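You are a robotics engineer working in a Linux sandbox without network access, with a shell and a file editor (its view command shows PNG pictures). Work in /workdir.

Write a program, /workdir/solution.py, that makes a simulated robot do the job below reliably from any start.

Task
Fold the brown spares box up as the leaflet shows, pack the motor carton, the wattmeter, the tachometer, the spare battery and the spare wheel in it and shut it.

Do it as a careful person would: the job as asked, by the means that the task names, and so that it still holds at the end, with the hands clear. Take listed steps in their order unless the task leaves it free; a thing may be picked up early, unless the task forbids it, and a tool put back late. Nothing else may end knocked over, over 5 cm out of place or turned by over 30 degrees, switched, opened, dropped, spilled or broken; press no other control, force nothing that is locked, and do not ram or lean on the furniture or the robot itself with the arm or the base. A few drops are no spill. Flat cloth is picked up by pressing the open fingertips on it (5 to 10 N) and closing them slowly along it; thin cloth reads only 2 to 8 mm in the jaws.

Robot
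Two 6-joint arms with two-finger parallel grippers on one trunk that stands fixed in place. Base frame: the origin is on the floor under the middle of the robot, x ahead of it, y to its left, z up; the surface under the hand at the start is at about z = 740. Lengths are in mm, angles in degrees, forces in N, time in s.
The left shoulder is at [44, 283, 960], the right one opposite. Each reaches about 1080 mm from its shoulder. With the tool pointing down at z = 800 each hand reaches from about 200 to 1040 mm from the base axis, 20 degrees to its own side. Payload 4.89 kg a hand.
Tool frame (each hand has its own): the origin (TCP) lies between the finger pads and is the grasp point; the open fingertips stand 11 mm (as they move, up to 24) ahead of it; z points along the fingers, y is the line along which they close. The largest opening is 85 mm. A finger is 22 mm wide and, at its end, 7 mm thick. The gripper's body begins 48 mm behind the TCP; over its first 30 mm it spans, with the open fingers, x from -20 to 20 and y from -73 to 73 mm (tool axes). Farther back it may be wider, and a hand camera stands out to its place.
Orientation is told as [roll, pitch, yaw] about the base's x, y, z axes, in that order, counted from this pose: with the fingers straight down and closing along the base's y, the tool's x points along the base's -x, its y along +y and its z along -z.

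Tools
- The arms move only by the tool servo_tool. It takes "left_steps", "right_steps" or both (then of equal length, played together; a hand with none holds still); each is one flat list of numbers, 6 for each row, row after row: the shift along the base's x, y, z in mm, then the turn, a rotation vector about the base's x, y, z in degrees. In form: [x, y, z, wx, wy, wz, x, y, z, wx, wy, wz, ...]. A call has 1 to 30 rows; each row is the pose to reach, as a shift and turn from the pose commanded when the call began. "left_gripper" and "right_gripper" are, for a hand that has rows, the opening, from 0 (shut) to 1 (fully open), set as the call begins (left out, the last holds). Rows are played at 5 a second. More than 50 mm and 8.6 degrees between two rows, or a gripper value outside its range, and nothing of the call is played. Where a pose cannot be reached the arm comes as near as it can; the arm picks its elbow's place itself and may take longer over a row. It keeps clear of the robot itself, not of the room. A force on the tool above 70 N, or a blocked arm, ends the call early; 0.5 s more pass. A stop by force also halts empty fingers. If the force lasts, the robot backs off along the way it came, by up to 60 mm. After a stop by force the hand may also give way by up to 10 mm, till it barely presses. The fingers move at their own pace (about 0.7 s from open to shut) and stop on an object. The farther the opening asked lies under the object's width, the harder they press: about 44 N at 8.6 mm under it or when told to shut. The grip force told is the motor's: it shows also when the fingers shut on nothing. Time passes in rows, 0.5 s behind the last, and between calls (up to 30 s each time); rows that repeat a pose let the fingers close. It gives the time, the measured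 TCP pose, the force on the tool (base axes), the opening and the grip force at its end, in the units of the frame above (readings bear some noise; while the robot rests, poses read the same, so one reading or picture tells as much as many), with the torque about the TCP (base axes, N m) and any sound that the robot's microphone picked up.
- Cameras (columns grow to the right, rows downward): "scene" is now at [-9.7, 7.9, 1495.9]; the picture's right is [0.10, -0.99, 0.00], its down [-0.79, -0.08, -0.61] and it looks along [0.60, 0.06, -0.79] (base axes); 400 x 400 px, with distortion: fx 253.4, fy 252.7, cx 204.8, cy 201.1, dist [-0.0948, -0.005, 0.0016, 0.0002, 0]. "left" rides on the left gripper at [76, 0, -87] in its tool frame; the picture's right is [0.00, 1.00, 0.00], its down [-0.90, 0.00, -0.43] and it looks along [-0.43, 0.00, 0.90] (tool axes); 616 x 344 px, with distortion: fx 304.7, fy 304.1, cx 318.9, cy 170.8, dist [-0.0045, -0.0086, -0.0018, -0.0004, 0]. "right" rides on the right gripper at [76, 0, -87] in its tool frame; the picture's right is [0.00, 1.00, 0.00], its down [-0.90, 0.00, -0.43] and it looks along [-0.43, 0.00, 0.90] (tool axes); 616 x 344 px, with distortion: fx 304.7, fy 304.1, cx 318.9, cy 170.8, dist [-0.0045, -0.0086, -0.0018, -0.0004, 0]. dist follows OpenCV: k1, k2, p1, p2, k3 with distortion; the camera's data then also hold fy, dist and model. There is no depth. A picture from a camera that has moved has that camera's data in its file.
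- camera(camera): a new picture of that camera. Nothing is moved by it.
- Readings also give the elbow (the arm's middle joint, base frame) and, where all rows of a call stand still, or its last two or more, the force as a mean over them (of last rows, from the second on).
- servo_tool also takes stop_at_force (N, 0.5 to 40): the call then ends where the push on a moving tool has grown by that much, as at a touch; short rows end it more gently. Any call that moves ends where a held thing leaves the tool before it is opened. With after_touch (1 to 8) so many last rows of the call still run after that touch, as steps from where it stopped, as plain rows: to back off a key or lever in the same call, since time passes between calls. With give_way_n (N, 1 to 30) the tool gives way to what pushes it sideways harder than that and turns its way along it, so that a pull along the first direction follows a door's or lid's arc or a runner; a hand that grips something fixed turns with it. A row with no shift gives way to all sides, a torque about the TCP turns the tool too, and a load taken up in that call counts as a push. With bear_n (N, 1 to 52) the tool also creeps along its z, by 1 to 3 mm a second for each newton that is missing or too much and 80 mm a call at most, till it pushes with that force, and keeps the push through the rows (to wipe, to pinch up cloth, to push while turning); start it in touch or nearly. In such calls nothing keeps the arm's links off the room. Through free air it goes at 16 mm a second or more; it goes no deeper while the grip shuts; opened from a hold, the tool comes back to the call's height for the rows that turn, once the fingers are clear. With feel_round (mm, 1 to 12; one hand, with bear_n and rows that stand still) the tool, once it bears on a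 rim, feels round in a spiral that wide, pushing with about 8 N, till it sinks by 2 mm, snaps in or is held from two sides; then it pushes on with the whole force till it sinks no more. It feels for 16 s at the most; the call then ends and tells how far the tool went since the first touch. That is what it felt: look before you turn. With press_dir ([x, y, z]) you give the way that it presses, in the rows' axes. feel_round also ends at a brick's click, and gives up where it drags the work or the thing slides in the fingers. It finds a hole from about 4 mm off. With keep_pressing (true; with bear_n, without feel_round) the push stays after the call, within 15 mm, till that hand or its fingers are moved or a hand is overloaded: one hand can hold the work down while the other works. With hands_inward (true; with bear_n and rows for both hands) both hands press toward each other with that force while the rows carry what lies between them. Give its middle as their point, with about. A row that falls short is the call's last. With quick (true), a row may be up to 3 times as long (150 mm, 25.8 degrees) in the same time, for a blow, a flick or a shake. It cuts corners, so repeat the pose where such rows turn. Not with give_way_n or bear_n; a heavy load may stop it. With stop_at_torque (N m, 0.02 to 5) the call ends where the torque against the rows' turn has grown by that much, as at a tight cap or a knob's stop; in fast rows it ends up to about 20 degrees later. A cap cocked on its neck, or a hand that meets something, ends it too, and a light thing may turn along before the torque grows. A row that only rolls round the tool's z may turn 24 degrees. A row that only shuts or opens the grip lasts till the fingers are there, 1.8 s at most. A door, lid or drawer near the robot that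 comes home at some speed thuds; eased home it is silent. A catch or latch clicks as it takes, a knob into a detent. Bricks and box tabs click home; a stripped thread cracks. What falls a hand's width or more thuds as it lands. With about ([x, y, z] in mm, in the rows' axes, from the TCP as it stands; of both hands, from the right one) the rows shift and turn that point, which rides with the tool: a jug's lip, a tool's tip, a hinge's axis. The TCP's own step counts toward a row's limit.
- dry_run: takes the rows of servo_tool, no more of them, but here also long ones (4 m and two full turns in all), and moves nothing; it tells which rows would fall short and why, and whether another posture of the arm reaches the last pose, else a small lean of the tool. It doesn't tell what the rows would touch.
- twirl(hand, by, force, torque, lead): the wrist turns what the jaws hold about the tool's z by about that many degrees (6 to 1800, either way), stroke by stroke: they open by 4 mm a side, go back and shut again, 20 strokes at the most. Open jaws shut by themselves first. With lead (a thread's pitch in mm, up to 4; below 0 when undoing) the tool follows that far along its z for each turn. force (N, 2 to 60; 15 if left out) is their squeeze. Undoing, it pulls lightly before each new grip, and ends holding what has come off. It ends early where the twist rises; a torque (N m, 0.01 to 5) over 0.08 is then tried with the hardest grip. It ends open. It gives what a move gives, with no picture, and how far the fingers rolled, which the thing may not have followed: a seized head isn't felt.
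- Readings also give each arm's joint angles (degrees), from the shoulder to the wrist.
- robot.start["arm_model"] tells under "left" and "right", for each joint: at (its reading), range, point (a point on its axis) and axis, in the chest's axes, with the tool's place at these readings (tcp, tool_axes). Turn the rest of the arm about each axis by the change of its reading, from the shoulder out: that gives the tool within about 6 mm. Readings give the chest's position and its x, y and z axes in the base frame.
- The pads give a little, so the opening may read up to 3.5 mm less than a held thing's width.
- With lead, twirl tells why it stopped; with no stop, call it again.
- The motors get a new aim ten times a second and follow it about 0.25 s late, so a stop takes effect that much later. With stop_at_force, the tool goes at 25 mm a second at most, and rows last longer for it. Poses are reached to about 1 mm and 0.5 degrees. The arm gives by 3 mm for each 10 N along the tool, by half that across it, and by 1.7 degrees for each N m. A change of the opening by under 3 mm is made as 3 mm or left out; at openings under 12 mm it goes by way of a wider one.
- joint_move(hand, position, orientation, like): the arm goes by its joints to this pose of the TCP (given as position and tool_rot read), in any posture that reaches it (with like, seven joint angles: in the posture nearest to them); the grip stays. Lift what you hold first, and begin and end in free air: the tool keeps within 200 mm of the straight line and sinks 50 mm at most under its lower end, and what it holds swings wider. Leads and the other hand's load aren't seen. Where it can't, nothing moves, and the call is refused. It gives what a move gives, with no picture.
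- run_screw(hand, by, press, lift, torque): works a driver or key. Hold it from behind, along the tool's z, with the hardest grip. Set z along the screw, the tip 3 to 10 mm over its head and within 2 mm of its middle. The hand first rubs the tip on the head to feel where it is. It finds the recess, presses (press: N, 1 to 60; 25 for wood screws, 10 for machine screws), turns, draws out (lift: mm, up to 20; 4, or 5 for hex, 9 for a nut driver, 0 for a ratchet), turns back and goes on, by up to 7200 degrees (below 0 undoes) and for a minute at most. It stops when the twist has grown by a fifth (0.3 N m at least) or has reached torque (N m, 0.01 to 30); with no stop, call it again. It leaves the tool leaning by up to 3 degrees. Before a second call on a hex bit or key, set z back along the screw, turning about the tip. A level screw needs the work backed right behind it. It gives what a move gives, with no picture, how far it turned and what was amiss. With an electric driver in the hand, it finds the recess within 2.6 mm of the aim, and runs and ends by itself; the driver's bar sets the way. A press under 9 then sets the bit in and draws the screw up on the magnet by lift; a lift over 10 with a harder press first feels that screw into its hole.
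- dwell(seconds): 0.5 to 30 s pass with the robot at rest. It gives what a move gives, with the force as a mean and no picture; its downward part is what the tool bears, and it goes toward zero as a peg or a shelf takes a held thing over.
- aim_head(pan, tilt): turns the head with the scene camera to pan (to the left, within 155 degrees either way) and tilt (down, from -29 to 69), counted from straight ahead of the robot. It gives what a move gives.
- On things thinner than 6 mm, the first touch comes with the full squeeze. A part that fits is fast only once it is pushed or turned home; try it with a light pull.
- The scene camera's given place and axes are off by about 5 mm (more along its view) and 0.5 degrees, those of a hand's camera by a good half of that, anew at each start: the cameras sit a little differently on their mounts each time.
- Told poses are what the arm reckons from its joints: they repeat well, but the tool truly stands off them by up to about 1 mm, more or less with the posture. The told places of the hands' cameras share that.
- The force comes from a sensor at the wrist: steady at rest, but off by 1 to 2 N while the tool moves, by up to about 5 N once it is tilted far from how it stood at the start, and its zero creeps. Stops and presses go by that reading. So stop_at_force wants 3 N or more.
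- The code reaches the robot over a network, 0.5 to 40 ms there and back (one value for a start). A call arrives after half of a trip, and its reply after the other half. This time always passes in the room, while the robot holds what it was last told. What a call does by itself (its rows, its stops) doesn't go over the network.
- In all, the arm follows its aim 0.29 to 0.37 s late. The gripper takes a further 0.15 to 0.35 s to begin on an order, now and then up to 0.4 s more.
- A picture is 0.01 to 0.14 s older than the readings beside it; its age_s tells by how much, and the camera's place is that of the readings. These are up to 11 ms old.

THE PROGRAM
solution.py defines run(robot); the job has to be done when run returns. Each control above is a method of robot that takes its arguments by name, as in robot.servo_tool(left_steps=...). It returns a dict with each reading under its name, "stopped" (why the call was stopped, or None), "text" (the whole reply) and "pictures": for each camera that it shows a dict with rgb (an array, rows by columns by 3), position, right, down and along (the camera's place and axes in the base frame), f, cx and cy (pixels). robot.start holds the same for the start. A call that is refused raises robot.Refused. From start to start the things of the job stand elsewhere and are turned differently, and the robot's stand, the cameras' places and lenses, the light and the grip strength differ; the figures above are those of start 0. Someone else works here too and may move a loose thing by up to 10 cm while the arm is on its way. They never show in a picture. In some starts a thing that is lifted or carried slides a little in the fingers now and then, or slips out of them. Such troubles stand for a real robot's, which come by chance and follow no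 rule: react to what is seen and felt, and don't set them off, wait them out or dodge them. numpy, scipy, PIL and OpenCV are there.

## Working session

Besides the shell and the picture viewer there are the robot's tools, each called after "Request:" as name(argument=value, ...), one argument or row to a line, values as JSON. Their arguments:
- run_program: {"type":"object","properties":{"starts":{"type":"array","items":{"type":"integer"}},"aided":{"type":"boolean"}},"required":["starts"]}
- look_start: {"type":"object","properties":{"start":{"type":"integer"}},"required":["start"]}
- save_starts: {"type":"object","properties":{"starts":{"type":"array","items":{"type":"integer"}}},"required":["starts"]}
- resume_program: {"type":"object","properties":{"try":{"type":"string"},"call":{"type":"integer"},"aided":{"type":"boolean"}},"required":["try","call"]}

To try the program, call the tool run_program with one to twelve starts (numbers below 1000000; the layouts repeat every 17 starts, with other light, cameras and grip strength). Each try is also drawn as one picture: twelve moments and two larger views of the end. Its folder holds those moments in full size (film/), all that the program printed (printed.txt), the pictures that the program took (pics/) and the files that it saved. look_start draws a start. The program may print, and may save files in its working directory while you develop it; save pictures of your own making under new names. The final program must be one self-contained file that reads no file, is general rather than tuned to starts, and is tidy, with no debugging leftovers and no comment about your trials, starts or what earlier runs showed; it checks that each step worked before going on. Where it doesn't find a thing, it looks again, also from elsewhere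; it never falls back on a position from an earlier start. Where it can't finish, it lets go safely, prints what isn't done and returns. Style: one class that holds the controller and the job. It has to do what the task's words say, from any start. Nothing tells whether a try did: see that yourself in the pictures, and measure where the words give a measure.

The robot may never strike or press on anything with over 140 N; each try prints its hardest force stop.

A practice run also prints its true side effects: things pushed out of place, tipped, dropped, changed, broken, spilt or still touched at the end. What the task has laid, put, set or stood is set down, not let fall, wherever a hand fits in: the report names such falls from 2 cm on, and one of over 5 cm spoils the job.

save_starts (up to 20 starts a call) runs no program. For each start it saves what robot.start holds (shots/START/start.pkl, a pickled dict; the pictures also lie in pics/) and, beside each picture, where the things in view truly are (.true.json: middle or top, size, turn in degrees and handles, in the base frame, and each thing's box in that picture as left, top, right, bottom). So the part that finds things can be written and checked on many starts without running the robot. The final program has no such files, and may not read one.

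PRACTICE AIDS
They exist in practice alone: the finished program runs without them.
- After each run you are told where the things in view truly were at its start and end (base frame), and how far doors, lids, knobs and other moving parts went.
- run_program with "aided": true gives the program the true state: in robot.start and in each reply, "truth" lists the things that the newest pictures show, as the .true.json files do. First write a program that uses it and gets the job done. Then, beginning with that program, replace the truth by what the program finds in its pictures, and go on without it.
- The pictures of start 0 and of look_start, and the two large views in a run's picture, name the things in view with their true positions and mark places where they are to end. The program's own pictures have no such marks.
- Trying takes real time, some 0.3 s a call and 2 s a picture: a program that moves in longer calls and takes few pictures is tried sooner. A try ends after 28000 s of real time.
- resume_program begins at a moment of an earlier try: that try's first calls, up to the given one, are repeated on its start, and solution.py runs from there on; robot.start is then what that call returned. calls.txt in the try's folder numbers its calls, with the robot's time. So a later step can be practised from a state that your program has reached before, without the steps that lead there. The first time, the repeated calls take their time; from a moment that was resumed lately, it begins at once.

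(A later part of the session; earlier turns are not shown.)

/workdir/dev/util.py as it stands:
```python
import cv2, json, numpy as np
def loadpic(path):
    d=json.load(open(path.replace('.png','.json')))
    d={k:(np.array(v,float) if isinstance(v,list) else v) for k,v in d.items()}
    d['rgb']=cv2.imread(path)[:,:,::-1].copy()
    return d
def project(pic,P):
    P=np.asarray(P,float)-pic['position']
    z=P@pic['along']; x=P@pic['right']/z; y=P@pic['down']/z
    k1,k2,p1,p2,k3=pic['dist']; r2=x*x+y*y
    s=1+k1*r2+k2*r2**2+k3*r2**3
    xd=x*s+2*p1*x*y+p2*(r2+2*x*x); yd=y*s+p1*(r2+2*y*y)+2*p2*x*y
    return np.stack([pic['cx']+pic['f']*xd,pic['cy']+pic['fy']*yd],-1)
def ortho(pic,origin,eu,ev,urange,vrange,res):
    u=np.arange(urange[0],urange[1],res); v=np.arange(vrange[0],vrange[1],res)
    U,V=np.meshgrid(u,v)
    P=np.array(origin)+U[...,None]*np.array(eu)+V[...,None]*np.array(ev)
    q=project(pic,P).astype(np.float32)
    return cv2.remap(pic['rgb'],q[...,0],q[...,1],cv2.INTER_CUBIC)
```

View /workdir/pics/a.png

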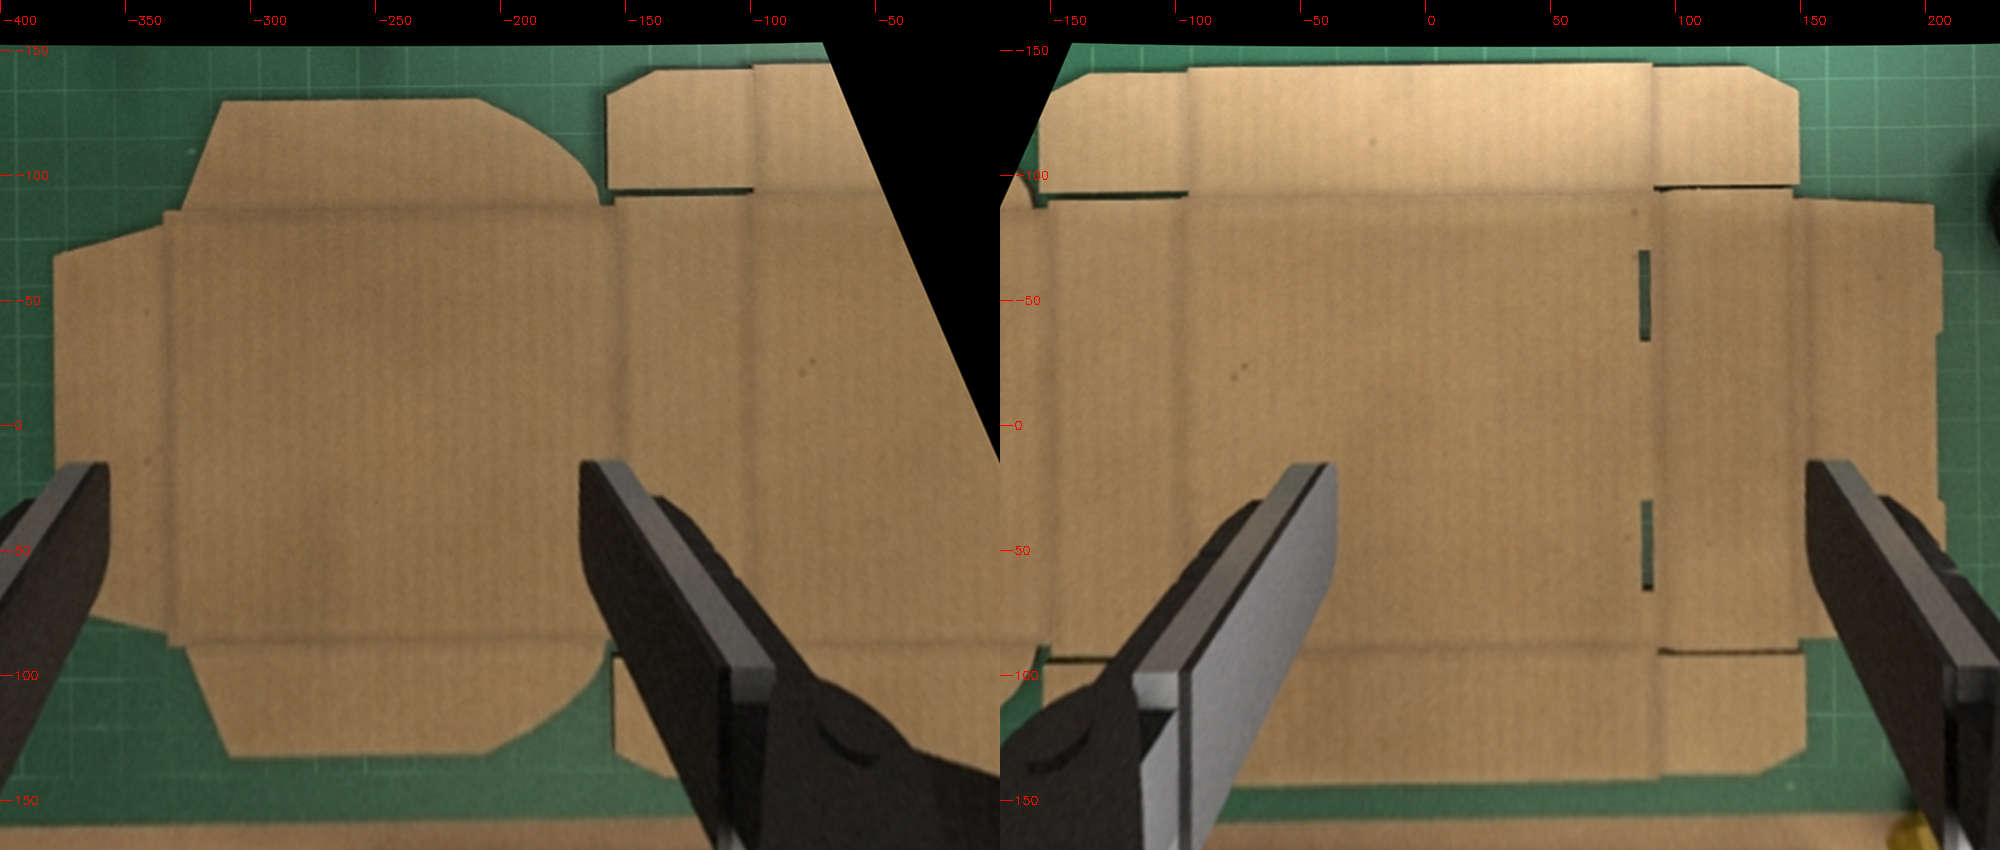

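```bash
cd /workdir && cat > sol/a_head.py <<'E'
"""Folds the spares box as its leaflet shows, packs five spares into it and shuts it.

Work is done in the box frame: origin under the middle of the base, u across the blank
(away from the robot), v along it (from the lid to the front wall), z up. A hand's pose is
(tip, R): the point where the shut fingertips end, and the tool's axes as columns.
"""
import cv2
import numpy as np
from scipy.optimize import least_squares
from scipy.spatial.transform import Rotation

U, V, Z = np.eye(3)
HANDS = ("left", "right")
OTHER = {"left": "right", "right": "left"}
DOWN = np.diag([-1.0, 1.0, -1.0])
TIP = 24.0          # TCP to the ends of the shut fingers
FULL = 85.0         # widest opening
TABLE_Z = 740.0
BOARD = (170.0, 450.0, 15.0)    # half width, half length, thickness
CARD = 3.0


def both_sides(half):
    return half + [(-u, v) for u, v in reversed(half)]


def flipped(outline, su, sv=1):
    return [(su * u, sv * v) for u, v in outline]


SIDE = [(91.5, -94.5), (145.5, -94.5), (145.5, 94.5), (91.5, 94.5)]
EAR = [(95, 94.5), (144, 94.5), (144, 134.5), (134, 154.5), (95, 154.5)]
WING = [(88, -158), (101, -162), (112, -172), (122, -185), (133, -207), (133, -311), (88, -328)]
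# name: (parent, point on the crease, direction from the crease to the free edge, outline)
PANELS = {
    "base": (None, (0, 0), (0, 1), both_sides([(91.5, -96.5), (91.5, 96.5)])),
    "near side": ("base", (-91.5, 0), (-1, 0), flipped(SIDE, -1)),
    "far side": ("base", (91.5, 0), (1, 0), SIDE),
    "near front ear": ("near side", (0, 94.5), (0, 1), flipped(EAR, -1)),
    "far front ear": ("far side", (0, 94.5), (0, 1), EAR),
    "near back ear": ("near side", (0, -94.5), (0, -1), flipped(EAR, -1, -1)),
    "far back ear": ("far side", (0, -94.5), (0, -1), flipped(EAR, 1, -1)),
    "front wall": ("base", (0, 96.5), (0, 1), both_sides([(93, 96.5), (93, 150)])),
    "wall top": ("front wall", (0, 150), (0, 1), both_sides([(89.5, 150), (89.5, 156)])),
    "inner wall": ("wall top", (0, 156), (0, 1), both_sides(
        [(89.5, 156), (88, 209), (68, 209), (66, 212), (35, 212), (33, 209)])),
    "back wall": ("base", (0, -96.5), (0, -1), both_sides([(91.5, -150), (91.5, -96.5)])),
    "lid": ("back wall", (0, -150), (0, -1), both_sides([(88, -333.4), (88, -150)])),
    "near wing": ("lid", (-88, 0), (-1, 0), flipped(WING, -1)),
    "far wing": ("lid", (88, 0), (1, 0), WING),
    "flap": ("lid", (0, -333.4), (0, -1), both_sides([(70, -378), (82, -333.4)])),
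}


def vec(*a):
    return np.array(a, float)


def unit(a):
    return a / np.linalg.norm(a, axis=-1, keepdims=True)


def cos(deg):
    return np.cos(np.radians(deg))


def sin(deg):
    return np.sin(np.radians(deg))


def turn(rotvec):
    return Rotation.from_rotvec(rotvec, degrees=True).as_matrix()


def rotvec(R):
    return Rotation.from_matrix(R).as_rotvec(degrees=True)


def upright(x):
    """A tool that points straight down with its x axis, the camera's side, along x."""
    return np.column_stack([x, np.cross(-Z, x), -Z])


def holding(point, R, local):
    """The pose that puts a point of the hand (tool axes, from the tip) on a point in space."""
    return point - R @ local, R


E
cat > /tmp/vis.py <<'E'
exec(open('/workdir/sol/a_head.py').read())
class Vis:
    def __init__(self):
        self.place=vec(0,0,0); self.board_z=755.; self.angles={n:0. for n in PANELS}
        self.mount={c:np.zeros(6) for c in HANDS+('scene',)}
    def panel_frames(self, angles):
        frames = {}
        for name, (parent, hinge, out, _) in PANELS.items():
            R, t = frames.get(parent, (np.eye(3), np.zeros(3)))
            fold = turn(np.cross(vec(*out, 0), Z) * angles[name])
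            hinge = vec(*hinge, CARD / 2)
            frames[name] = R @ fold, t + R @ (hinge - fold @ hinge)
        return frames
    def project(self, pic, points, mount=None):
        mount = self.mount[pic["camera"]] if mount is None else mount
        axes = np.array([pic["right"], pic["down"], pic["along"]])
        p = ((points - pic["position"]) @ axes.T - mount[:3]) @ turn(mount[3:])
        depth = np.maximum(p[..., 2], 1.0)
        x, y = p[..., 0] / depth, p[..., 1] / depth
        k1, k2, p1, p2, k3 = pic["dist"]
        r2 = np.minimum(x * x + y * y, 2.0)
        s = 1 + r2 * (k1 + r2 * (k2 + r2 * k3))
        return np.stack([pic["cx"] + pic["f"] * (x * s + 2 * p1 * x * y + p2 * (r2 + 2 * x * x)),
                         pic["cy"] + pic["fy"] * (y * s + 2 * p2 * x * y + p1 * (r2 + 2 * y * y))], -1)
    def to_world(self, points, place=None):
        x, y, yaw = self.place if place is None else place
        return points @ turn(Z * yaw).T + vec(x, y, self.board_z)
    @staticmethod
    def sample(image, pixels):
        q = pixels.astype(np.float32).reshape(-1, pixels.shape[-2], 2)
        out = cv2.remap(image, q[..., 0], q[..., 1], cv2.INTER_LINEAR)
        return out.reshape(pixels.shape[:-1] + image.shape[2:])
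    def prepare(self, camera, pic):
        pic = dict(pic, camera=camera)
        rgb = cv2.GaussianBlur(pic["rgb"].astype(np.float32), (0, 0), 0.7)
        r, g, b = rgb.transpose(2, 0, 1)
        pic["red"] = np.ascontiguousarray(r)
        pic["green"] = ((g > 1.15 * r + 3) & (g > 0.95 * b)).astype(np.float32)
        pic["card"] = ((r > g) & (r < 1.6 * g) & (g > 1.08 * b) & (b > 0.3 * r) & (r > 45)).astype(np.float32)
        return pic
    def outline(self, pic, place, angles, clear):
        """Points of the cut edges that lie on the box's silhouette in this picture."""
        frames = self.panel_frames(angles)
        cover = np.zeros(pic["red"].shape, np.float32)
        names, flat, pixels, normals = [], [], [], []
        for name, (_, _, _, corners) in PANELS.items():
            R, t = frames[name]
            def shown(p):
                return self.project(pic, self.to_world(p @ R.T + t, place))
            corners = np.c_[corners, np.zeros(len(corners))]
            both = shown(np.r_[corners, corners + CARD * Z])
            cv2.fillConvexPoly(cover, cv2.convexHull(np.round(both).astype(np.int32)), 1.0)
            middle = both.mean(0)
            for a, b in zip(corners, np.roll(corners, 1, 0)):
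                count = int(np.linalg.norm(b - a) / 6)
                if count < 2: continue
                p = a + np.linspace(0, 1, count + 2)[1:-1, None] * (b - a)
                low, high = shown(p), shown(p + CARD * Z)
                n = unit(shown(p + unit(b - a)) - low) @ [[0, 1], [-1, 0]]
                n *= np.sign(((low + high) / 2 - middle) * n @ [1, 1])[:, None]
                top = ((high - low) * n).sum(1, keepdims=True) > 0
                names += [name] * count
                flat.append(p + top * CARD * Z)
                pixels.append(np.where(top, high, low))
                normals.append(n)
        names, flat, pixels, normals = np.array(names), *map(np.concatenate, (flat, pixels, normals))
        beyond = pixels[:, None] + normals[:, None] * np.linspace(2, clear, 4)[:, None]
        inside = (pixels > 4).all(1) & (pixels < np.array(cover.shape[::-1]) - 5).all(1)
        keep = inside & (self.sample(cover, beyond).max(1) < 0.5)
        return names[keep], flat[keep], pixels[keep], normals[keep]
    def find_edges(self, pic, pixels, normals, reach):
        """Along each normal, the nearest step from card to green board."""
        offsets = np.arange(-reach - 4, reach + 4.1, 0.5)
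        line = pixels[:, None] + normals[:, None] * offsets[:, None]
        red, card, green = (self.sample(pic[k], line) for k in ("red", "card", "green"))
        good = (card[:, 2:-14] > 0.5) & (green[:, 14:-2] > 0.5)
        drop = (red[:, 6:-10] - red[:, 10:-6]) * good
        best = (drop * np.exp(-(offsets[8:-8] / (1.5 * reach)) ** 2)).argmax(1)
        rows = np.arange(len(best))
        window = red[rows[:, None], best[:, None] + np.arange(3, 14)]
        high, low = window[:, 0], window[:, -1]
        share = np.clip((window - low[:, None]) / np.maximum(high - low, 1)[:, None], 0, 1)
        at = offsets[best + 3] + 0.5 * (share.sum(1) - 0.5)
        return pixels + normals * at[:, None], (drop[rows, best] > 8) & (high > 1.25 * low)
    def fit(self, pics, panels=(), cameras=(), reaches=(10, 5, 3)):
        base = {c: self.mount[c].copy() for c in cameras}
        def unpack(x):
            angles = dict(self.angles, **dict(zip(panels, x[3:])))
            mounts = dict(self.mount, **dict(zip(cameras, x[3 + len(panels):].reshape(-1, 6))))
            return x[:3], angles, mounts
        x = np.concatenate([self.place, [self.angles[n] for n in panels]] + [self.mount[c] for c in cameras])
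        x0 = x.copy()
        spread = np.r_[8, 8, 2, [5] * len(panels), [1.5, 1.5, 3, .2, .2, .2] * len(cameras)]
        for reach in reaches:
            place, angles, self.mount = unpack(x)
            matches = []
            for pic in pics:
                names, flat, pixels, normals = self.outline(pic, place, angles, 4)
                if not len(names): continue
                found, ok = self.find_edges(pic, pixels, normals, reach)
                matches.append((pic, names[ok], flat[ok], found[ok], normals[ok]))
            def errors(x):
                place, angles, mounts = unpack(x)
                frames = self.panel_frames(angles)
                out = []
                for pic, names, flat, found, normals in matches:
                    p = flat.copy()
                    for name in set(names):
                        R, t = frames[name]
                        p[names == name] = flat[names == name] @ R.T + t
                    seen = self.project(pic, self.to_world(p, place), mounts[pic["camera"]])
                    out.append(((seen - found) * normals).sum(1))
                return np.concatenate(out + [(x - x0) / spread])
            res = least_squares(errors, x, loss="cauchy", f_scale=reach / 4, x_scale=spread, max_nfev=15)
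            x = res.x
        self.place, self.angles, self.mount = unpack(x)
        self.matches=matches; self.res=res.fun[:-len(x)]
        return self.res
E
cat > /tmp/t1.py <<'E'
import sys,glob,time; sys.path.insert(0,'/workdir/dev')
from util import loadpic
exec(open('/tmp/vis.py').read())
np.set_printoptions(precision=2,suppress=True,linewidth=200)
TR={0:(604,-151,6),4:(696,-43,0),7:(743,-117,0),13:(784,-20,1),14:(628,-81,0),16:(470,-579,-45)}
import collections; acc=collections.defaultdict(list)
for s,tr in TR.items():
    v=Vis(); v.place=vec(*tr)
    fs=[f for f in sorted(glob.glob(f'/workdir/runs/038_start{s}/pics/*.png')) if '000_' not in f and 'scene' not in f]
    pics=[v.prepare('left' if 'left' in f else 'right',loadpic(f)) for f in fs]
    t=time.time(); r=v.fit(pics,cameras=HANDS); print(s,'all',v.place-tr,len(r),'%.2f'%np.median(abs(r)),v.mount['left'],v.mount['right'],'%.1fs'%(time.time()-t))
    i=0
    for pic,names,flat,found,normals in v.matches:
        for n,p in zip(names,flat):
            c=np.array(PANELS[n][3]); d=[]
            for k in range(len(c)):
                a,b=c[k],c[k-1]; tt=np.clip((p[:2]-a)@(b-a)/((b-a)@(b-a)),0,1); d.append(np.linalg.norm(a+tt*(b-a)-p[:2]))
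            k=int(np.argmin(d)); acc[(n,tuple(c[k]),tuple(c[k-1]))].append(r[i]); i+=1
    P=v.place.copy()
    for sel in ((0,1,3),(1,3),(0,),(0,1,3,4)):
        w=Vis(); w.place=vec(*tr)+[3,-3,.5]
        r=w.fit([pics[k] for k in sel],cameras=('right',)); e=w.place-P
        print('   ',sel,e,len(r),w.mount['right'])
        if len(sel)==3:
            for k in range(6):
                w.place=P+[2,2,.4]; r=w.fit([pics[k]]); print('        single',k,w.place-P,len(r))
for k,a in sorted(acc.items()):
    print(k[0],*[tuple(float(x) for x in q) for q in k[1:]],len(a),'%.2f'%np.median(a))
E
python3 /tmp/t1.py
```

```text
0 all [ 0.53 -0.86  0.35] 1273 0.34 [ 2.34  0.6  -0.98  0.37 -0.19  0.1 ] [-2.21  0.63  0.37 -0.44  0.19 -0.07] 1.6s
    (0, 1, 3) [ 1.29  0.95 -0.66] 409 [-0.38  0.59  0.21 -0.45 -0.03  0.53]
        single 0 [ 1.29  0.83 -0.69] 189
        single 1 [ 1.13  1.16 -0.61] 106
        single 2 [ 1.02  0.83 -0.68] 189
        single 3 [ 1.37  0.75 -0.65] 113
        single 4 [-0.43 -0.32 -0.85] 95
        single 5 [ 2.82  1.32 -0.72] 121
    (1, 3) [ 0.31  1.02 -0.13] 220 [-0.11  1.26  0.2  -0.33 -0.12 -0.03]
    (0,) [ 1.65  3.26 -0.14] 188 [-0.11 -0.08  0.93 -0.73  0.29  0.03]
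    (0, 1, 3, 4) [ 0.26 -0.02 -0.03] 506 [-1.52  0.42 -0.03 -0.47  0.11 -0.13]
4 all [-1.2   0.2   0.39] 1510 0.32 [-1.68 -1.55 -5.56  0.22  0.16  0.15] [ 0.83 -0.08 -4.31  0.12  0.19  0.31] 2.1s
    (0, 1, 3) [ 0.08  0.82 -0.11] 507 [ 0.82 -0.06 -4.56  0.13  0.21  0.45]
        single 0 [ 0.04  0.7  -0.12] 233
        single 1 [ 0.02  1.05 -0.08] 131
        single 2 [ 0.06  0.6  -0.11] 235
        single 3 [ 0.14  0.66 -0.11] 143
        single 4 [-0.28 -0.35 -0.18] 140
        single 5 [ 0.38  1.37 -0.1 ] 126
    (1, 3) [-0.65  0.77  0.31] 275 [ 0.45 -0.02 -4.86  0.16  0.22  0.01]
    (0,) [1.13 1.43 0.35] 233 [-0.1   0.23 -3.25 -0.04  0.47  0.03]
    (0, 1, 3, 4) [-0.07  0.44 -0.03] 648 [ 1.34  0.28 -4.57  0.18  0.14  0.33]
7 all [-1.12 -0.73  0.12] 1510 0.31 [-0.41 -0.    0.49  0.02 -0.01  0.02] [-2.44 -2.07 -6.12 -0.24  0.11  0.32] 2.0s
    (0, 1, 3) [ 0.49  1.09 -0.29] 511 [-2.58 -1.81 -6.01 -0.18  0.16  0.66]
        single 0 [ 0.41  1.05 -0.3 ] 234
        single 1 [ 0.52  1.35 -0.28] 130
        single 2 [ 0.13  0.96 -0.28] 233
        single 3 [ 0.56  0.58 -0.29] 148
        single 4 [-0.31 -0.01 -0.41] 147
        single 5 [ 1.44  1.79 -0.32] 126
    (1, 3) [-0.39  1.02  0.22] 279 [-2.09 -1.79 -6.21 -0.14  0.05  0.07]
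    (0,) [2.91 5.9  0.42] 234 [-0.1   0.16 -4.24 -0.37  0.53  0.03]
    (0, 1, 3, 4) [-0.07  0.44  0.  ] 657 [-2.01 -1.88 -6.34 -0.19  0.07  0.3 ]
13 all [-0.13  0.23  0.24] 1512 0.33 [ 1.89 -0.32  3.28 -0.11  0.08 -0.02] [-0.77 -0.39 -1.14 -0.06 -0.03  0.12] 1.8s
    (0, 1, 3) [-0.06  0.74 -0.01] 510 [-1.26 -0.49 -1.4  -0.08  0.05  0.18]
        single 0 [-0.12  0.68 -0.01] 234
        single 1 [-0.1   0.93  0.01] 131
        single 2 [ 0.01  0.71 -0.01] 236
        single 3 [ 0.    0.49 -0.03] 145
        single 4 [-0.16 -0.56 -0.07] 148
        single 5 [ 0.12  0.82 -0.07] 126
    (1, 3) [-0.26  0.73  0.11] 275 [-0.45 -0.39 -1.55 -0.04 -0.08  0.  ]
    (0,) [1.73 2.95 0.16] 235 [-0.11  0.06 -0.12 -0.27  0.21  0.04]
    (0, 1, 3, 4) [-0.07  0.38 -0.01] 654 [-0.57 -0.23 -1.36 -0.04 -0.04  0.14]
14 all [-0.4 -0.5  0.3] 1536 0.28 [-1.64 -0.38 -4.04 -0.03 -0.35 -0.12] [-0.66 -2.95  0.5   0.04  0.22 -0.08] 1.8s
    (0, 1, 3) [ 0.67  0.28 -0.32] 502 [ 0.03 -2.82  0.48  0.05  0.14  0.26]
        single 0 [ 0.6   0.19 -0.32] 238
        single 1 [ 0.64  0.47 -0.3 ] 128
        single 2 [ 0.46  0.59 -0.34] 238
        single 3 [ 0.75 -0.03 -0.35] 138
        single 4 [-0.24 -0.68 -0.39] 145
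        single 5 [ 2.02  1.03 -0.48] 137
    (1, 3) [ 0.32  0.23 -0.11] 264 [ 0.61 -2.69  0.26  0.1   0.03 -0.02]
    (0,) [ 4.23  1.2  -0.06] 236 [-0.09 -0.17  2.58 -0.08  0.31  0.03]
    (0, 1, 3, 4) [ 0.15 -0.24 -0.04] 647 [ 0.01 -2.55  0.34  0.1   0.13 -0.05]
16 all [-1.19  0.75  0.16] 1455 0.32 [ 0. -0.  0. -0.  0.  0.] [ 3.5   3.29 -3.51 -0.42  0.13 -0.34] 1.7s
    (0, 1, 3) [ 1.59  0.48 -0.43] 502 [ 3.42  3.82 -3.29 -0.34  0.18  0.14]
        single 0 [ 1.47  0.44 -0.45] 230
        single 1 [ 1.75  0.68 -0.4 ] 128
        single 2 [ 1.32  0.45 -0.44] 233
        single 3 [ 1.53  0.33 -0.42] 146
        single 4 [ 0.28 -0.21 -0.46] 93
        single 5 [ 2.65 -0.42 -0.44] 123
    (1, 3) [ 1.56  0.65 -0.32] 274 [ 3.95  4.13 -3.44 -0.27  0.1   0.01]
    (0,) [-2.3  -0.31 -0.33] 231 [ 0.01  0.29 -3.94 -0.59  0.22  0.03]
    (0, 1, 3, 4) [ 0.98  0.24 -0.28] 597 [ 4.23  3.56 -3.57 -0.39  0.07 -0.05]
back wall (-91.5, -150.0) (-91.5, -96.5) 1 -0.23
far back ear (95.0, -154.5) (134.0, -154.5) 243 0.48
far back ear (134.0, -154.5) (144.0, -134.5) 85 0.61
far back ear (144.0, -134.5) (144.0, -94.5) 130 0.38
far front ear (95.0, 154.5) (134.0, 154.5) 276 0.49
far front ear (134.0, 154.5) (144.0, 134.5) 118 0.32
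far front ear (144.0, 134.5) (144.0, 94.5) 223 0.32
far side (145.5, 94.5) (145.5, -94.5) 1545 0.01
far wing (88.0, -328.0) (133.0, -311.0) 241 0.54
far wing (101.0, -162.0) (88.0, -158.0) 10 -0.21
far wing (112.0, -172.0) (101.0, -162.0) 94 -0.52
far wing (122.0, -185.0) (112.0, -172.0) 94 -0.09
far wing (133.0, -311.0) (133.0, -207.0) 586 0.01
far wing (133.0, -207.0) (122.0, -185.0) 187 -0.05
flap (-70.0, -378.0) (-82.0, -333.4) 126 -1.24
flap (70.0, -378.0) (-70.0, -378.0) 364 -0.62
flap (82.0, -333.4) (70.0, -378.0) 114 -0.47
inner wall (-89.5, 156.0) (-88.0, 209.0) 336 0.81
inner wall (-88.0, 209.0) (-68.0, 209.0) 74 0.51
inner wall (-66.0, 212.0) (-35.0, 212.0) 210 0.38
inner wall (35.0, 212.0) (66.0, 212.0) 225 0.49
inner wall (68.0, 209.0) (88.0, 209.0) 84 0.29
inner wall (88.0, 209.0) (89.5, 156.0) 336 0.59
lid (-88.0, -333.4) (-88.0, -150.0) 21 -0.41
lid (88.0, -333.4) (-88.0, -333.4) 15 -0.77
lid (88.0, -150.0) (88.0, -333.4) 15 0.00
near back ear (-144.0, -134.5) (-144.0, -94.5) 188 0.35
near back ear (-134.0, -154.5) (-144.0, -134.5) 99 0.80
near back ear (-95.0, -154.5) (-134.0, -154.5) 255 0.54
near back ear (-95.0, -94.5) (-95.0, -154.5) 4 0.52
near front ear (-144.0, 134.5) (-144.0, 94.5) 174 0.28
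near front ear (-134.0, 154.5) (-144.0, 134.5) 78 0.27
near front ear (-95.0, 154.5) (-134.0, 154.5) 225 0.35
near side (-145.5, 94.5) (-145.5, -94.5) 844 -0.11
near wing (-133.0, -311.0) (-133.0, -207.0) 591 0.06
near wing (-133.0, -207.0) (-122.0, -185.0) 167 -0.05
near wing (-122.0, -185.0) (-112.0, -172.0) 84 -0.02
near wing (-112.0, -172.0) (-101.0, -162.0) 86 -0.61
near wing (-101.0, -162.0) (-88.0, -158.0) 35 -1.16
near wing (-88.0, -328.0) (-133.0, -311.0) 213 0.84
```

```bash
cd /workdir && for r in 015 016 018 026 034 035 036 037; do echo "== $r"; grep -v "^  look\|^  ang" runs/${r}_start1/printed.txt | cut -c1-170 | head -48; done
```

```text
== 015
a n=3 t=136.3 L tip[-0.1 120.8 94.8] F[-0.5 2.0 0.9] o50 R tip[-0.0 -19.5 2.4] F[-3.4 -0.3 25.3] o0
a n=4 t=137.4 L tip[-0.3 108.6 94.9] F[1.4 1.9 0.3] o50 R tip[0.1 -19.5 2.4] F[-3.2 -0.3 25.6] o0
a n=5 t=138.4 L tip[0.2 96.2 93.9] F[-0.3 2.8 0.4] o50 R tip[0.1 -19.5 2.4] F[-3.3 -0.0 25.6] o0
a n=6 t=139.5 L tip[0.3 82.7 88.4] F[1.0 2.8 2.7] o50 R tip[0.1 -19.5 2.4] F[-2.9 -0.3 24.9] o0
a n=9 t=140.8 L tip[0.3 70.3 78.8] F[-2.1 1.5 3.6] o50 R tip[0.1 -19.5 2.4] F[-2.6 -0.1 25.3] o0
a n=10 t=142.1 L tip[0.5 64.7 69.4] F[-0.5 -0.9 8.9] o50 R tip[0.2 -19.4 2.4] F[-2.6 -0.2 25.2] o0
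a n=11 t=143.3 L tip[0.9 61.8 63.1] F[-1.7 2.0 21.1] o53 R tip[0.2 -19.5 2.4] F[-1.8 -0.2 24.4] o0
== 016
pin n=3 t=6.5 L tip[34.7 65.4 3.9] F[-8.7 1.0 28.8] o0 R tip[-166.0 -24.8 6.5] F[-1.0 0.1 0.1] o60
   # ['stopped in row 9 (right hand): the force on the tool changed']
down n=4 t=8.8 L tip[34.8 65.4 3.9] F[-8.4 0.9 28.7] o0 R tip[-165.0 -24.7 -4.6] F[-0.1 -0.2 0.1] o60
bear n=5 t=11.7 L tip[35.2 65.3 3.9] F[-7.2 0.5 27.9] o0 R tip[-157.3 -25.3 -4.8] F[-10.0 -0.2 2.1] o60
   edge off -1.7 z -0.6
22 n=6 t=16.5 L tip[35.9 65.4 4.0] F[-4.6 -0.0 27.2] o0 R tip[-154.5 -24.3 9.5] F[-12.8 -2.8 -2.1] o60
top n=7 t=18.4 L tip[36.2 65.4 4.0] F[-4.1 -0.1 27.1] o0 R tip[-141.5 -24.0 28.9] F[-9.3 -0.4 2.4] o60
over n=9 t=27.3 L tip[36.7 65.4 4.1] F[-2.1 -0.8 26.9] o0 R tip[-67.7 -24.4 18.8] F[-7.5 1.0 7.4] o61
grip n=14 t=37.6 L tip[0.0 119.5 120.3] F[0.2 -1.3 -0.5] o0 R tip[-90.8 -25.4 22.3] F[0.6 0.4 -0.4] o3
drag n=15 t=39.5 L tip[0.0 119.4 120.3] F[0.2 -1.2 -0.6] o0 R tip[-160.9 -60.1 22.5] F[0.4 0.8 -0.2] o3
pin n=20 t=47.9 L tip[-29.8 64.3 4.0] F[-6.5 2.1 27.3] o0 R tip[165.7 -24.2 6.4] F[0.1 0.6 -0.8] o60
   # ['stopped in row 9 (right hand): the force on the tool changed']
down n=21 t=50.2 L tip[-29.7 64.2 4.0] F[-6.1 2.4 27.2] o0 R tip[164.1 -23.8 -5.1] F[-1.5 -0.5 2.2] o60
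bear n=22 t=53.1 L tip[-29.7 64.2 3.9] F[-6.6 2.1 27.4] o0 R tip[156.6 -24.1 -4.2] F[10.2 0.6 -0.4] o60
   edge off -2.5 z 0.0
22 n=23 t=58.0 L tip[-30.1 63.8 3.9] F[-7.6 1.7 27.6] o0 R tip[152.6 -27.1 11.0] F[11.5 -2.9 -0.9] o60
top n=24 t=59.8 L tip[-30.2 63.8 3.9] F[-7.4 1.5 27.2] o0 R tip[139.9 -27.1 30.1] F[7.9 -3.2 1.4] o61
over n=26 t=68.7 L tip[-30.1 63.8 3.9] F[-5.9 -0.2 26.8] o0 R tip[68.2 -24.7 19.5] F[6.6 -0.9 8.0] o61
ear n=33 t=85.2 L tip[-62.7 67.6 22.9] F[0.6 -0.1 -0.5] o0 R tip[0.6 -65.3 2.5] F[-3.5 0.1 19.5] o0
ear n=37 t=96.0 L tip[60.7 67.1 22.8] F[-0.8 0.1 0.0] o0 R tip[1.0 -65.4 2.5] F[-2.8 -0.1 18.8] o0
ear n=44 t=111.4 L tip[0.1 29.8 3.8] F[-4.5 2.0 19.4] o0 R tip[62.3 -67.4 22.5] F[-0.4 -0.4 0.0] o0
ear n=48 t=122.2 L tip[0.4 29.7 3.8] F[-2.8 1.9 20.3] o0 R tip[-61.8 -67.2 22.5] F[0.9 -0.7 -0.2] o0
   # ['stopped in row 8 (left hand): the force on the tool changed ']
down n=55 t=133.2 L tip[-2.1 227.4 -0.8] F[-0.1 -0.0 0.2] o44 R tip[-0.1 -50.3 2.5] F[-5.5 0.0 23.5] o0
bear n=56 t=136.1 L tip[-1.3 219.0 -0.9] F[0.9 9.1 2.2] o44 R tip[0.1 -50.4 2.5] F[-4.9 -0.8 23.6] o0
   edge off -3.0 z 0.5
22 n=57 t=140.9 L tip[0.2 209.8 37.1] F[0.3 5.4 -1.2] o44 R tip[0.5 -50.9 2.5] F[-3.8 -1.9 23.2] o0
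top n=58 t=142.8 L tip[0.1 183.9 74.6] F[0.8 3.6 0.8] o44 R tip[0.6 -50.9 2.5] F[-3.7 -1.6 23.0] o0
a n=59 t=146.1 L tip[-0.9 94.3 94.2] F[-0.0 2.6 0.0] o44 R tip[0.8 -50.8 2.5] F[-3.6 -2.5 25.4] o0
== 018
kink n=3 t=149.2 L tip[0.8 61.3 61.6] F[-0.9 7.5 8.6] o55 R tip[-0.2 -49.9 2.4] F[-2.7 -2.8 25.3] o0
[-27.  60.  62.]
yaw n=4 t=154.2 L tip[-14.9 82.6 59.3] F[-0.3 -0.4 2.8] o55 R tip[0.1 -49.8 2.4] F[-2.1 -2.6 24.8] o0
tilt n=5 t=156.1 L tip[-14.3 77.7 47.1] F[-1.8 0.6 9.4] o56 R tip[0.1 -49.9 2.4] F[-2.1 -2.7 24.7] o0
down n=7 t=157.8 L tip[-14.2 71.6 41.8] F[-3.4 -3.4 17.6] o59 R tip[0.1 -49.7 2.4] F[-1.5 -2.0 24.6] o0
down n=8 t=159.5 L tip[-14.0 73.1 26.0] F[-0.0 0.4 3.8] o56 R tip[0.2 -49.7 2.4] F[-1.2 -2.3 24.7] o0
down n=9 t=161.3 L tip[-13.9 71.5 18.1] F[-0.9 1.3 5.3] o60 R tip[0.2 -49.6 2.4] F[-1.8 -1.9 24.9] o0
down n=10 t=163.4 L tip[-13.4 71.5 9.0] F[-0.5 4.0 5.9] o62 R tip[0.5 -49.7 2.4] F[-1.3 -2.3 24.5] o0
c n=13 t=164.5 L tip[-13.5 75.5 11.1] F[-0.9 1.3 3.8] o54 R tip[0.5 -49.6 2.4] F[-1.5 -2.2 25.2] o0
c n=14 t=165.6 L tip[-13.7 78.1 12.1] F[3.0 -5.1 6.9] o47 R tip[0.5 -49.6 2.4] F[-1.6 -1.7 25.1] o0
c n=15 t=166.8 L tip[-14.0 82.8 13.1] F[-1.0 -5.9 11.3] o38 R tip[0.5 -49.5 2.4] F[-1.5 -1.4 24.8] o0
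   # ['stopped in row 2 (left hand): the held thing left the tool; ']
c n=16 t=168.3 L tip[-14.3 89.6 9.3] F[1.5 0.0 -1.7] o16 R tip[0.5 -49.5 2.4] F[-2.0 -1.8 25.4] o0
c n=17 t=169.3 L tip[-14.4 93.0 8.5] F[0.9 -3.2 1.1] o10 R tip[0.5 -49.5 2.4] F[-2.0 -1.3 24.9] o0
== 026
pinch n=5 t=175.6 L tip[-38.9 92.3 25.0] F[0.6 -4.5 -1.0] o9 R tip[-0.5 -50.0 2.3] F[-2.8 1.1 25.7] o0
    16.1 [0.06, 0.11, 0.05] []
press n=6 t=177.1 L tip[-38.6 92.3 24.5] F[-3.8 -2.4 24.2] o9 R tip[-0.5 -50.0 2.4] F[-1.9 1.1 24.4] o0
    16.4 [0.05, 0.39, -0.02] []
press n=7 t=179.0 L tip[-37.3 92.3 17.9] F[-4.7 -1.2 30.2] o9 R tip[-0.4 -50.1 2.4] F[-1.5 1.3 24.3] o0
    13.9 [0.17, -0.52, -0.27] []
   # ['heard: click, click']
press n=8 t=180.2 L tip[-36.6 92.4 14.0] F[-6.4 0.1 36.5] o10 R tip[-0.3 -50.1 2.4] F[-0.8 1.3 23.1] o0
    13.9 [0.13, -1.1, -0.06] [('heard', 'click, click')]
press n=9 t=181.5 L tip[-35.4 92.3 11.3] F[-9.8 2.5 47.4] o10 R tip[-0.3 -50.2 2.4] F[0.8 0.2 24.9] o0
    14.2 [0.12, -1.9, -0.04] []
press n=10 t=182.8 L tip[-35.1 92.2 10.7] F[-11.4 3.7 59.2] o10 R tip[-0.1 -50.2 2.4] F[2.1 0.1 24.0] o0
    13.9 [0.1, -2.19, -0.01] []
ease n=11 t=184.4 L tip[-34.4 90.7 9.6] F[-12.0 1.0 55.7] o16 R tip[-0.1 -50.2 2.4] F[1.6 0.5 24.2] o0
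    2.5 [-0.33, -2.38, 0.04] []
up n=12 t=185.7 L tip[-38.2 93.2 34.9] F[1.6 -0.5 -1.1] o14 R tip[0.1 -50.2 2.3] F[-1.3 0.2 24.9] o0
    0.0 [0.04, 0.2, 0.01] []
open n=13 t=187.2 L tip[-38.5 93.5 37.1] F[1.5 -1.3 -0.6] o43 R tip[0.1 -50.2 2.3] F[-0.8 0.4 24.9] o0
    0.1 [0.1, 0.13, -0.07] []
== 034
   # ['stopped in row 9 (right hand): the force on the tool changed']
down n=7 t=201.6 L tip[1.0 -25.4 3.8] F[-6.3 2.8 25.2] o0 R tip[0.6 -397.2 -4.9] F[-0.0 0.3 0.0] o61
bear n=8 t=204.4 L tip[1.2 -25.4 3.8] F[-6.1 3.3 25.3] o0 R tip[0.6 -390.2 -4.7] F[0.2 -8.6 0.0] o60
   edge off -1.4 z -0.5
22 n=9 t=209.3 L tip[1.4 -25.2 3.8] F[-4.1 3.9 25.1] o0 R tip[-0.1 -389.3 20.5] F[0.0 -11.4 0.1] o60
under n=10 t=212.1 L tip[1.6 -25.3 3.6] F[-3.2 4.0 25.1] o0 R tip[-0.0 -355.3 27.0] F[-2.7 -1.5 -0.6] o60
40 n=11 t=214.0 L tip[1.7 -25.3 3.6] F[-3.0 2.6 24.5] o0 R tip[0.1 -291.5 151.6] F[-1.8 -0.3 -2.2] o60
up n=13 t=218.4 L tip[1.8 -25.5 3.6] F[-2.6 3.1 24.6] o0 R tip[0.3 -18.1 231.8] F[-1.0 -1.1 0.7] o60
back n=14 t=220.9 L tip[2.0 -25.6 3.6] F[-2.5 3.5 24.9] o0 R tip[-0.2 -262.6 178.8] F[-1.4 -0.7 -0.6] o60
over n=16 t=225.8 L tip[2.1 -25.7 3.6] F[-2.1 2.1 24.4] o0 R tip[0.0 -137.8 214.3] F[0.3 0.4 0.0] o0
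flat n=18 t=233.3 L tip[2.1 -25.9 3.7] F[-1.5 1.5 24.0] o0 R tip[-0.2 -298.7 3.9] F[-1.5 -0.2 2.3] o0
pin n=26 t=240.6 L tip[10.7 -195.3 3.5] F[-8.2 7.7 33.9] o0 R tip[-60.2 -339.2 109.8] F[0.5 -0.5 0.5] o0
== 035
down n=7 t=253.1 L tip[10.1 -195.9 3.6] F[-7.5 6.3 33.3] o0 R tip[-150.9 -268.8 -10.2] F[-0.6 0.7 0.2] o60
bear n=8 t=255.9 L tip[10.9 -196.1 3.6] F[-5.0 4.8 32.7] o0 R tip[-143.1 -269.0 -10.3] F[-10.7 -0.5 2.4] o60
   edge off -3.4 z -6.1
22 n=9 t=260.8 L tip[12.1 -196.4 3.7] F[-0.6 2.2 31.5] o0 R tip[-141.4 -267.8 0.2] F[-9.5 -1.7 -3.3] o59
top n=10 t=262.6 L tip[12.6 -196.4 3.7] F[0.5 1.9 31.3] o0 R tip[-130.3 -267.7 17.8] F[-10.0 -1.7 2.3] o60
over n=12 t=271.6 L tip[12.6 -196.8 3.7] F[0.3 0.8 31.3] o0 R tip[-65.4 -268.1 9.4] F[0.2 0.1 4.5] o60
   # ['stopped in row 9 (right hand): the force on the tool changed']
down n=20 t=285.6 L tip[-9.4 -195.9 3.8] F[-7.3 5.7 33.5] o0 R tip[151.6 -267.9 -5.1] F[-0.9 -0.4 1.4] o60
bear n=21 t=288.5 L tip[-9.7 -196.1 3.8] F[-7.8 4.5 33.6] o0 R tip[147.0 -267.9 -3.7] F[10.5 0.8 -0.3] o60
   edge off 0.4 z 0.5
22 n=22 t=293.8 L tip[-10.3 -196.9 3.6] F[-9.2 3.4 34.0] o0 R tip[143.8 -269.9 9.4] F[12.2 -1.3 -2.0] o60
top n=23 t=295.7 L tip[-10.4 -196.9 3.6] F[-8.7 3.2 33.3] o0 R tip[133.0 -270.1 24.9] F[9.1 -3.7 1.8] o61
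over n=25 t=304.6 L tip[-9.9 -197.7 3.5] F[-6.0 0.3 32.7] o0 R tip[66.3 -267.5 8.0] F[3.2 -0.5 2.0] o60
   # ['stopped in row 8 (right hand): the force on the tool changed']
down n=33 t=319.6 L tip[0.4 -235.3 3.4] F[-6.8 6.0 33.6] o0 R tip[1.1 -397.4 -4.5] F[0.6 1.4 1.7] o60
bear n=34 t=322.4 L tip[0.6 -235.2 3.5] F[-5.5 6.0 33.0] o0 R tip[1.2 -390.8 -4.3] F[1.3 -10.2 -0.3] o60
   edge off -1.2 z -0.1
22 n=35 t=327.3 L tip[1.2 -235.0 3.4] F[-4.6 6.7 32.9] o0 R tip[0.2 -387.6 8.5] F[0.7 -11.3 0.4] o60
top n=36 t=329.2 L tip[1.4 -235.0 3.4] F[-4.2 6.6 32.9] o0 R tip[-0.2 -376.2 24.1] F[-0.5 -6.6 1.4] o60
over n=38 t=338.1 L tip[2.0 -235.8 3.6] F[-2.0 3.4 32.3] o0 R tip[0.3 -329.4 25.7] F[0.7 -2.3 -0.1] o60
pinch n=47 t=353.4 L tip[0.5 -25.1 3.9] F[-5.9 2.2 25.2] o0 R tip[-0.4 -336.2 16.6] F[-0.9 5.9 0.1] o3
60 n=49 t=358.9 L tip[1.0 -25.9 3.8] F[-5.4 0.1 25.4] o0 R tip[-0.0 -189.0 222.4] F[4.0 5.0 -10.1] o3
60 n=51 t=360.8 L tip[1.2 -26.0 3.9] F[-3.1 0.5 25.2] o0 R tip[0.3 -294.1 138.9] F[1.3 6.0 -3.5] o3
== 036
under n=4 t=373.1 L tip[0.5 -25.1 3.8] F[-2.3 -1.1 24.7] o0 R tip[0.2 -320.8 10.2] F[-2.3 -1.0 -0.4] o0
40 n=5 t=375.2 L tip[0.6 -25.1 3.8] F[-2.1 -1.0 24.4] o0 R tip[-0.3 -264.1 126.5] F[-2.5 -1.0 -0.9] o0
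   # ['the left wrist leant on something, up to 50 N', 'hardest press of base, trunk or arm so far: 50 N']
   # ['the left wrist leant on something, up to 49 N', 'hardest press of base, trunk or arm so far: 50 N']
up n=7 t=383.3 L tip[3.0 -21.8 3.6] F[-3.9 -5.1 23.6] o0 R tip[1.9 -42.6 198.4] F[-2.6 -56.3 9.7] o0
   # ['the left wrist leant on something, up to 49 N', 'hardest press of base, trunk or arm so far: 50 N']
back n=8 t=387.8 L tip[2.7 -22.2 3.6] F[2.4 7.8 25.6] o0 R tip[0.1 -303.5 53.5] F[-1.7 -0.6 -0.5] o0
   # ['hardest press of base, trunk or arm so far: 50 N']
   # ['hardest press of base, trunk or arm so far: 50 N']
   # ['hardest press of base, trunk or arm so far: 50 N']
   # ['hardest press of base, trunk or arm so far: 50 N']
   # ['hardest press of base, trunk or arm so far: 50 N']
   # ['hardest press of base, trunk or arm so far: 50 N']
motor carton n=17 t=400.4 L tip[143.5 396.4 4.1] F[-0.5 -0.2 -0.2] o45 R tip[0.1 -380.5 59.6] F[-1.5 -0.8 -0.2] o0
   # ['hardest press of base, trunk or arm so far: 50 N']
  weight [ 1.10157771 -0.08078712 -1.        ]
   # ['hardest press of base, trunk or arm so far: 50 N']
over n=19 t=406.1 L tip[-47.1 32.4 16.5] F[-0.1 -0.4 0.5] o45 R tip[0.0 -380.6 59.7] F[-2.1 -0.7 0.2] o0
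   # ['hardest press of base, trunk or arm so far: 50 N', 'stopped in row 3 (left hand): the force on the tool changed ']
set n=20 t=407.2 L tip[-46.4 32.6 16.3] F[0.6 -0.1 0.9] o45 R tip[0.1 -380.5 59.6] F[-2.3 -0.7 -0.3] o0
   # ['hardest press of base, trunk or arm so far: 50 N']
   # ['hardest press of base, trunk or arm so far: 50 N']
   # ['hardest press of base, trunk or arm so far: 50 N']
   # ['hardest press of base, trunk or arm so far: 50 N']
   # ['hardest press of base, trunk or arm so far: 50 N']
wattmeter n=25 t=417.3 L tip[52.9 396.0 4.2] F[-0.5 -0.0 -0.2] o42 R tip[0.1 -380.6 59.6] F[-2.1 -0.6 -0.2] o0
   # ['hardest press of base, trunk or arm so far: 50 N']
  weight [ 1.00333818 -0.18251713 -1.6       ]
   # ['hardest press of base, trunk or arm so far: 50 N']
over n=27 t=422.6 L tip[34.9 -49.7 15.9] F[0.5 0.5 -1.0] o42 R tip[0.2 -380.4 59.5] F[-2.8 -0.4 -0.4] o0
   # ['hardest press of base, trunk or arm so far: 50 N', 'stopped in row 7 (left hand): the force on the tool changed ']
set n=28 t=424.7 L tip[34.9 -49.1 7.4] F[0.5 -0.9 -0.4] o42 R tip[0.2 -380.4 59.6] F[-2.7 -0.4 -0.6] o0
   # ['hardest press of base, trunk or arm so far: 50 N']
   # ['hardest press of base, trunk or arm so far: 50 N']
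   # ['hardest press of base, trunk or arm so far: 50 N']
   # ['hardest press of base, trunk or arm so far: 50 N']
   # ['hardest press of base, trunk or arm so far: 50 N']
tachometer n=33 t=434.8 L tip[-37.0 395.8 3.9] F[0.9 -0.2 -0.2] o42 R tip[0.2 -380.4 59.6] F[-1.3 -0.3 -0.2] o0
   # ['hardest press of base, trunk or arm so far: 50 N']
  weight [-1.49453582 -0.32613292 -1.6       ]
   # ['hardest press of base, trunk or arm so far: 50 N']
over n=35 t=440.1 L tip[-35.0 -49.6 16.5] F[-0.1 -0.3 -0.9] o42 R tip[0.2 -380.4 59.6] F[-2.2 -1.2 -0.2] o0
   # ['hardest press of base, trunk or arm so far: 50 N', 'stopped in row 7 (left hand): the force on the tool changed ']
set n=36 t=442.1 L tip[-34.8 -49.0 7.5] F[0.0 -0.2 -0.1] o42 R tip[0.2 -380.4 59.6] F[-1.9 -1.1 -0.6] o0
   # ['hardest press of base, trunk or arm so far: 50 N']
   # ['hardest press of base, trunk or arm so far: 50 N']
   # ['hardest press of base, trunk or arm so far: 50 N']
sp n=39 t=447.0 L tip[-0.3 -48.8 9.1] F[-0.5 -0.9 -0.3] o0 R tip[0.3 -380.3 59.5] F[-1.6 -0.7 -0.3] o0
== 037
[28.71114731 43.87106131 11.        ]
54 54.0 0.0 [-0.1 -0.9  0.4]
50 52.1 1.9 [-0.3 -0.9  0.3]
46 52.1 12.5 [-0.2 -0.7  0.8]
42 52.1 22.6 [-0.4 -0.9  0.6]
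52.1 23.2
over n=12 t=503.9 L tip[30.3 44.9 6.1] F[0.5 0.4 -0.2] o52 R tip[2.9 -381.0 59.4] F[-2.0 -0.6 -0.3] o0
stop n=16 t=509.2 L tip[0.1 108.9 12.3] F[-0.8 -1.1 0.4] o0 R tip[2.8 -381.2 59.4] F[-2.6 -1.0 -0.5] o0
up n=17 t=513.8 L tip[0.1 109.2 12.5] F[-0.6 -1.0 0.3] o0 R tip[0.2 -42.1 204.4] F[-1.7 -1.4 -0.6] o0
20 n=18 t=518.3 L tip[0.2 109.2 12.5] F[-0.8 -1.0 0.3] o0 R tip[-0.1 51.4 115.8] F[-1.8 -0.9 0.3] o0
tuck n=21 t=522.0 L tip[0.6 95.3 57.1] F[-0.5 2.5 -0.7] o0 R tip[0.1 51.0 116.3] F[-1.6 -1.7 1.4] o0
th15 n=23 t=523.5 L tip[0.8 95.3 57.5] F[-0.6 1.2 -0.5] o0 R tip[0.1 55.4 103.5] F[-1.6 -1.3 1.1] o0
th12 n=24 t=524.7 L tip[0.7 95.3 57.3] F[-0.4 1.3 -0.4] o0 R tip[0.2 57.3 95.5] F[-1.9 -1.5 1.3] o0
th9 n=25 t=526.0 L tip[0.7 95.3 57.2] F[-0.6 1.5 0.0] o0 R tip[0.4 59.1 88.4] F[-1.5 -0.8 2.0] o0
out n=26 t=527.2 L tip[-0.1 134.8 59.5] F[0.5 -0.9 -1.0] o0 R tip[0.4 59.2 88.1] F[-1.9 -0.7 1.0] o0
th4 n=27 t=528.7 L tip[0.1 135.5 59.1] F[0.1 -0.8 -1.2] o0 R tip[0.4 60.8 75.4] F[-1.5 -0.8 0.5] o0
th0 n=28 t=530.2 L tip[0.1 135.5 59.0] F[0.2 -1.0 -1.4] o0 R tip[0.6 61.1 65.1] F[-1.3 -0.1 1.0] o0
th-1 n=29 t=531.2 L tip[0.1 135.5 59.1] F[0.3 -0.9 -1.4] o0 R tip[0.5 61.0 60.9] F[-2.6 -0.2 1.8] o0
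held n=30 t=537.1 L tip[0.1 135.5 59.0] F[0.0 -1.1 -1.4] o0 R tip[0.5 61.0 60.7] F[-2.6 -0.4 1.1] o0
```

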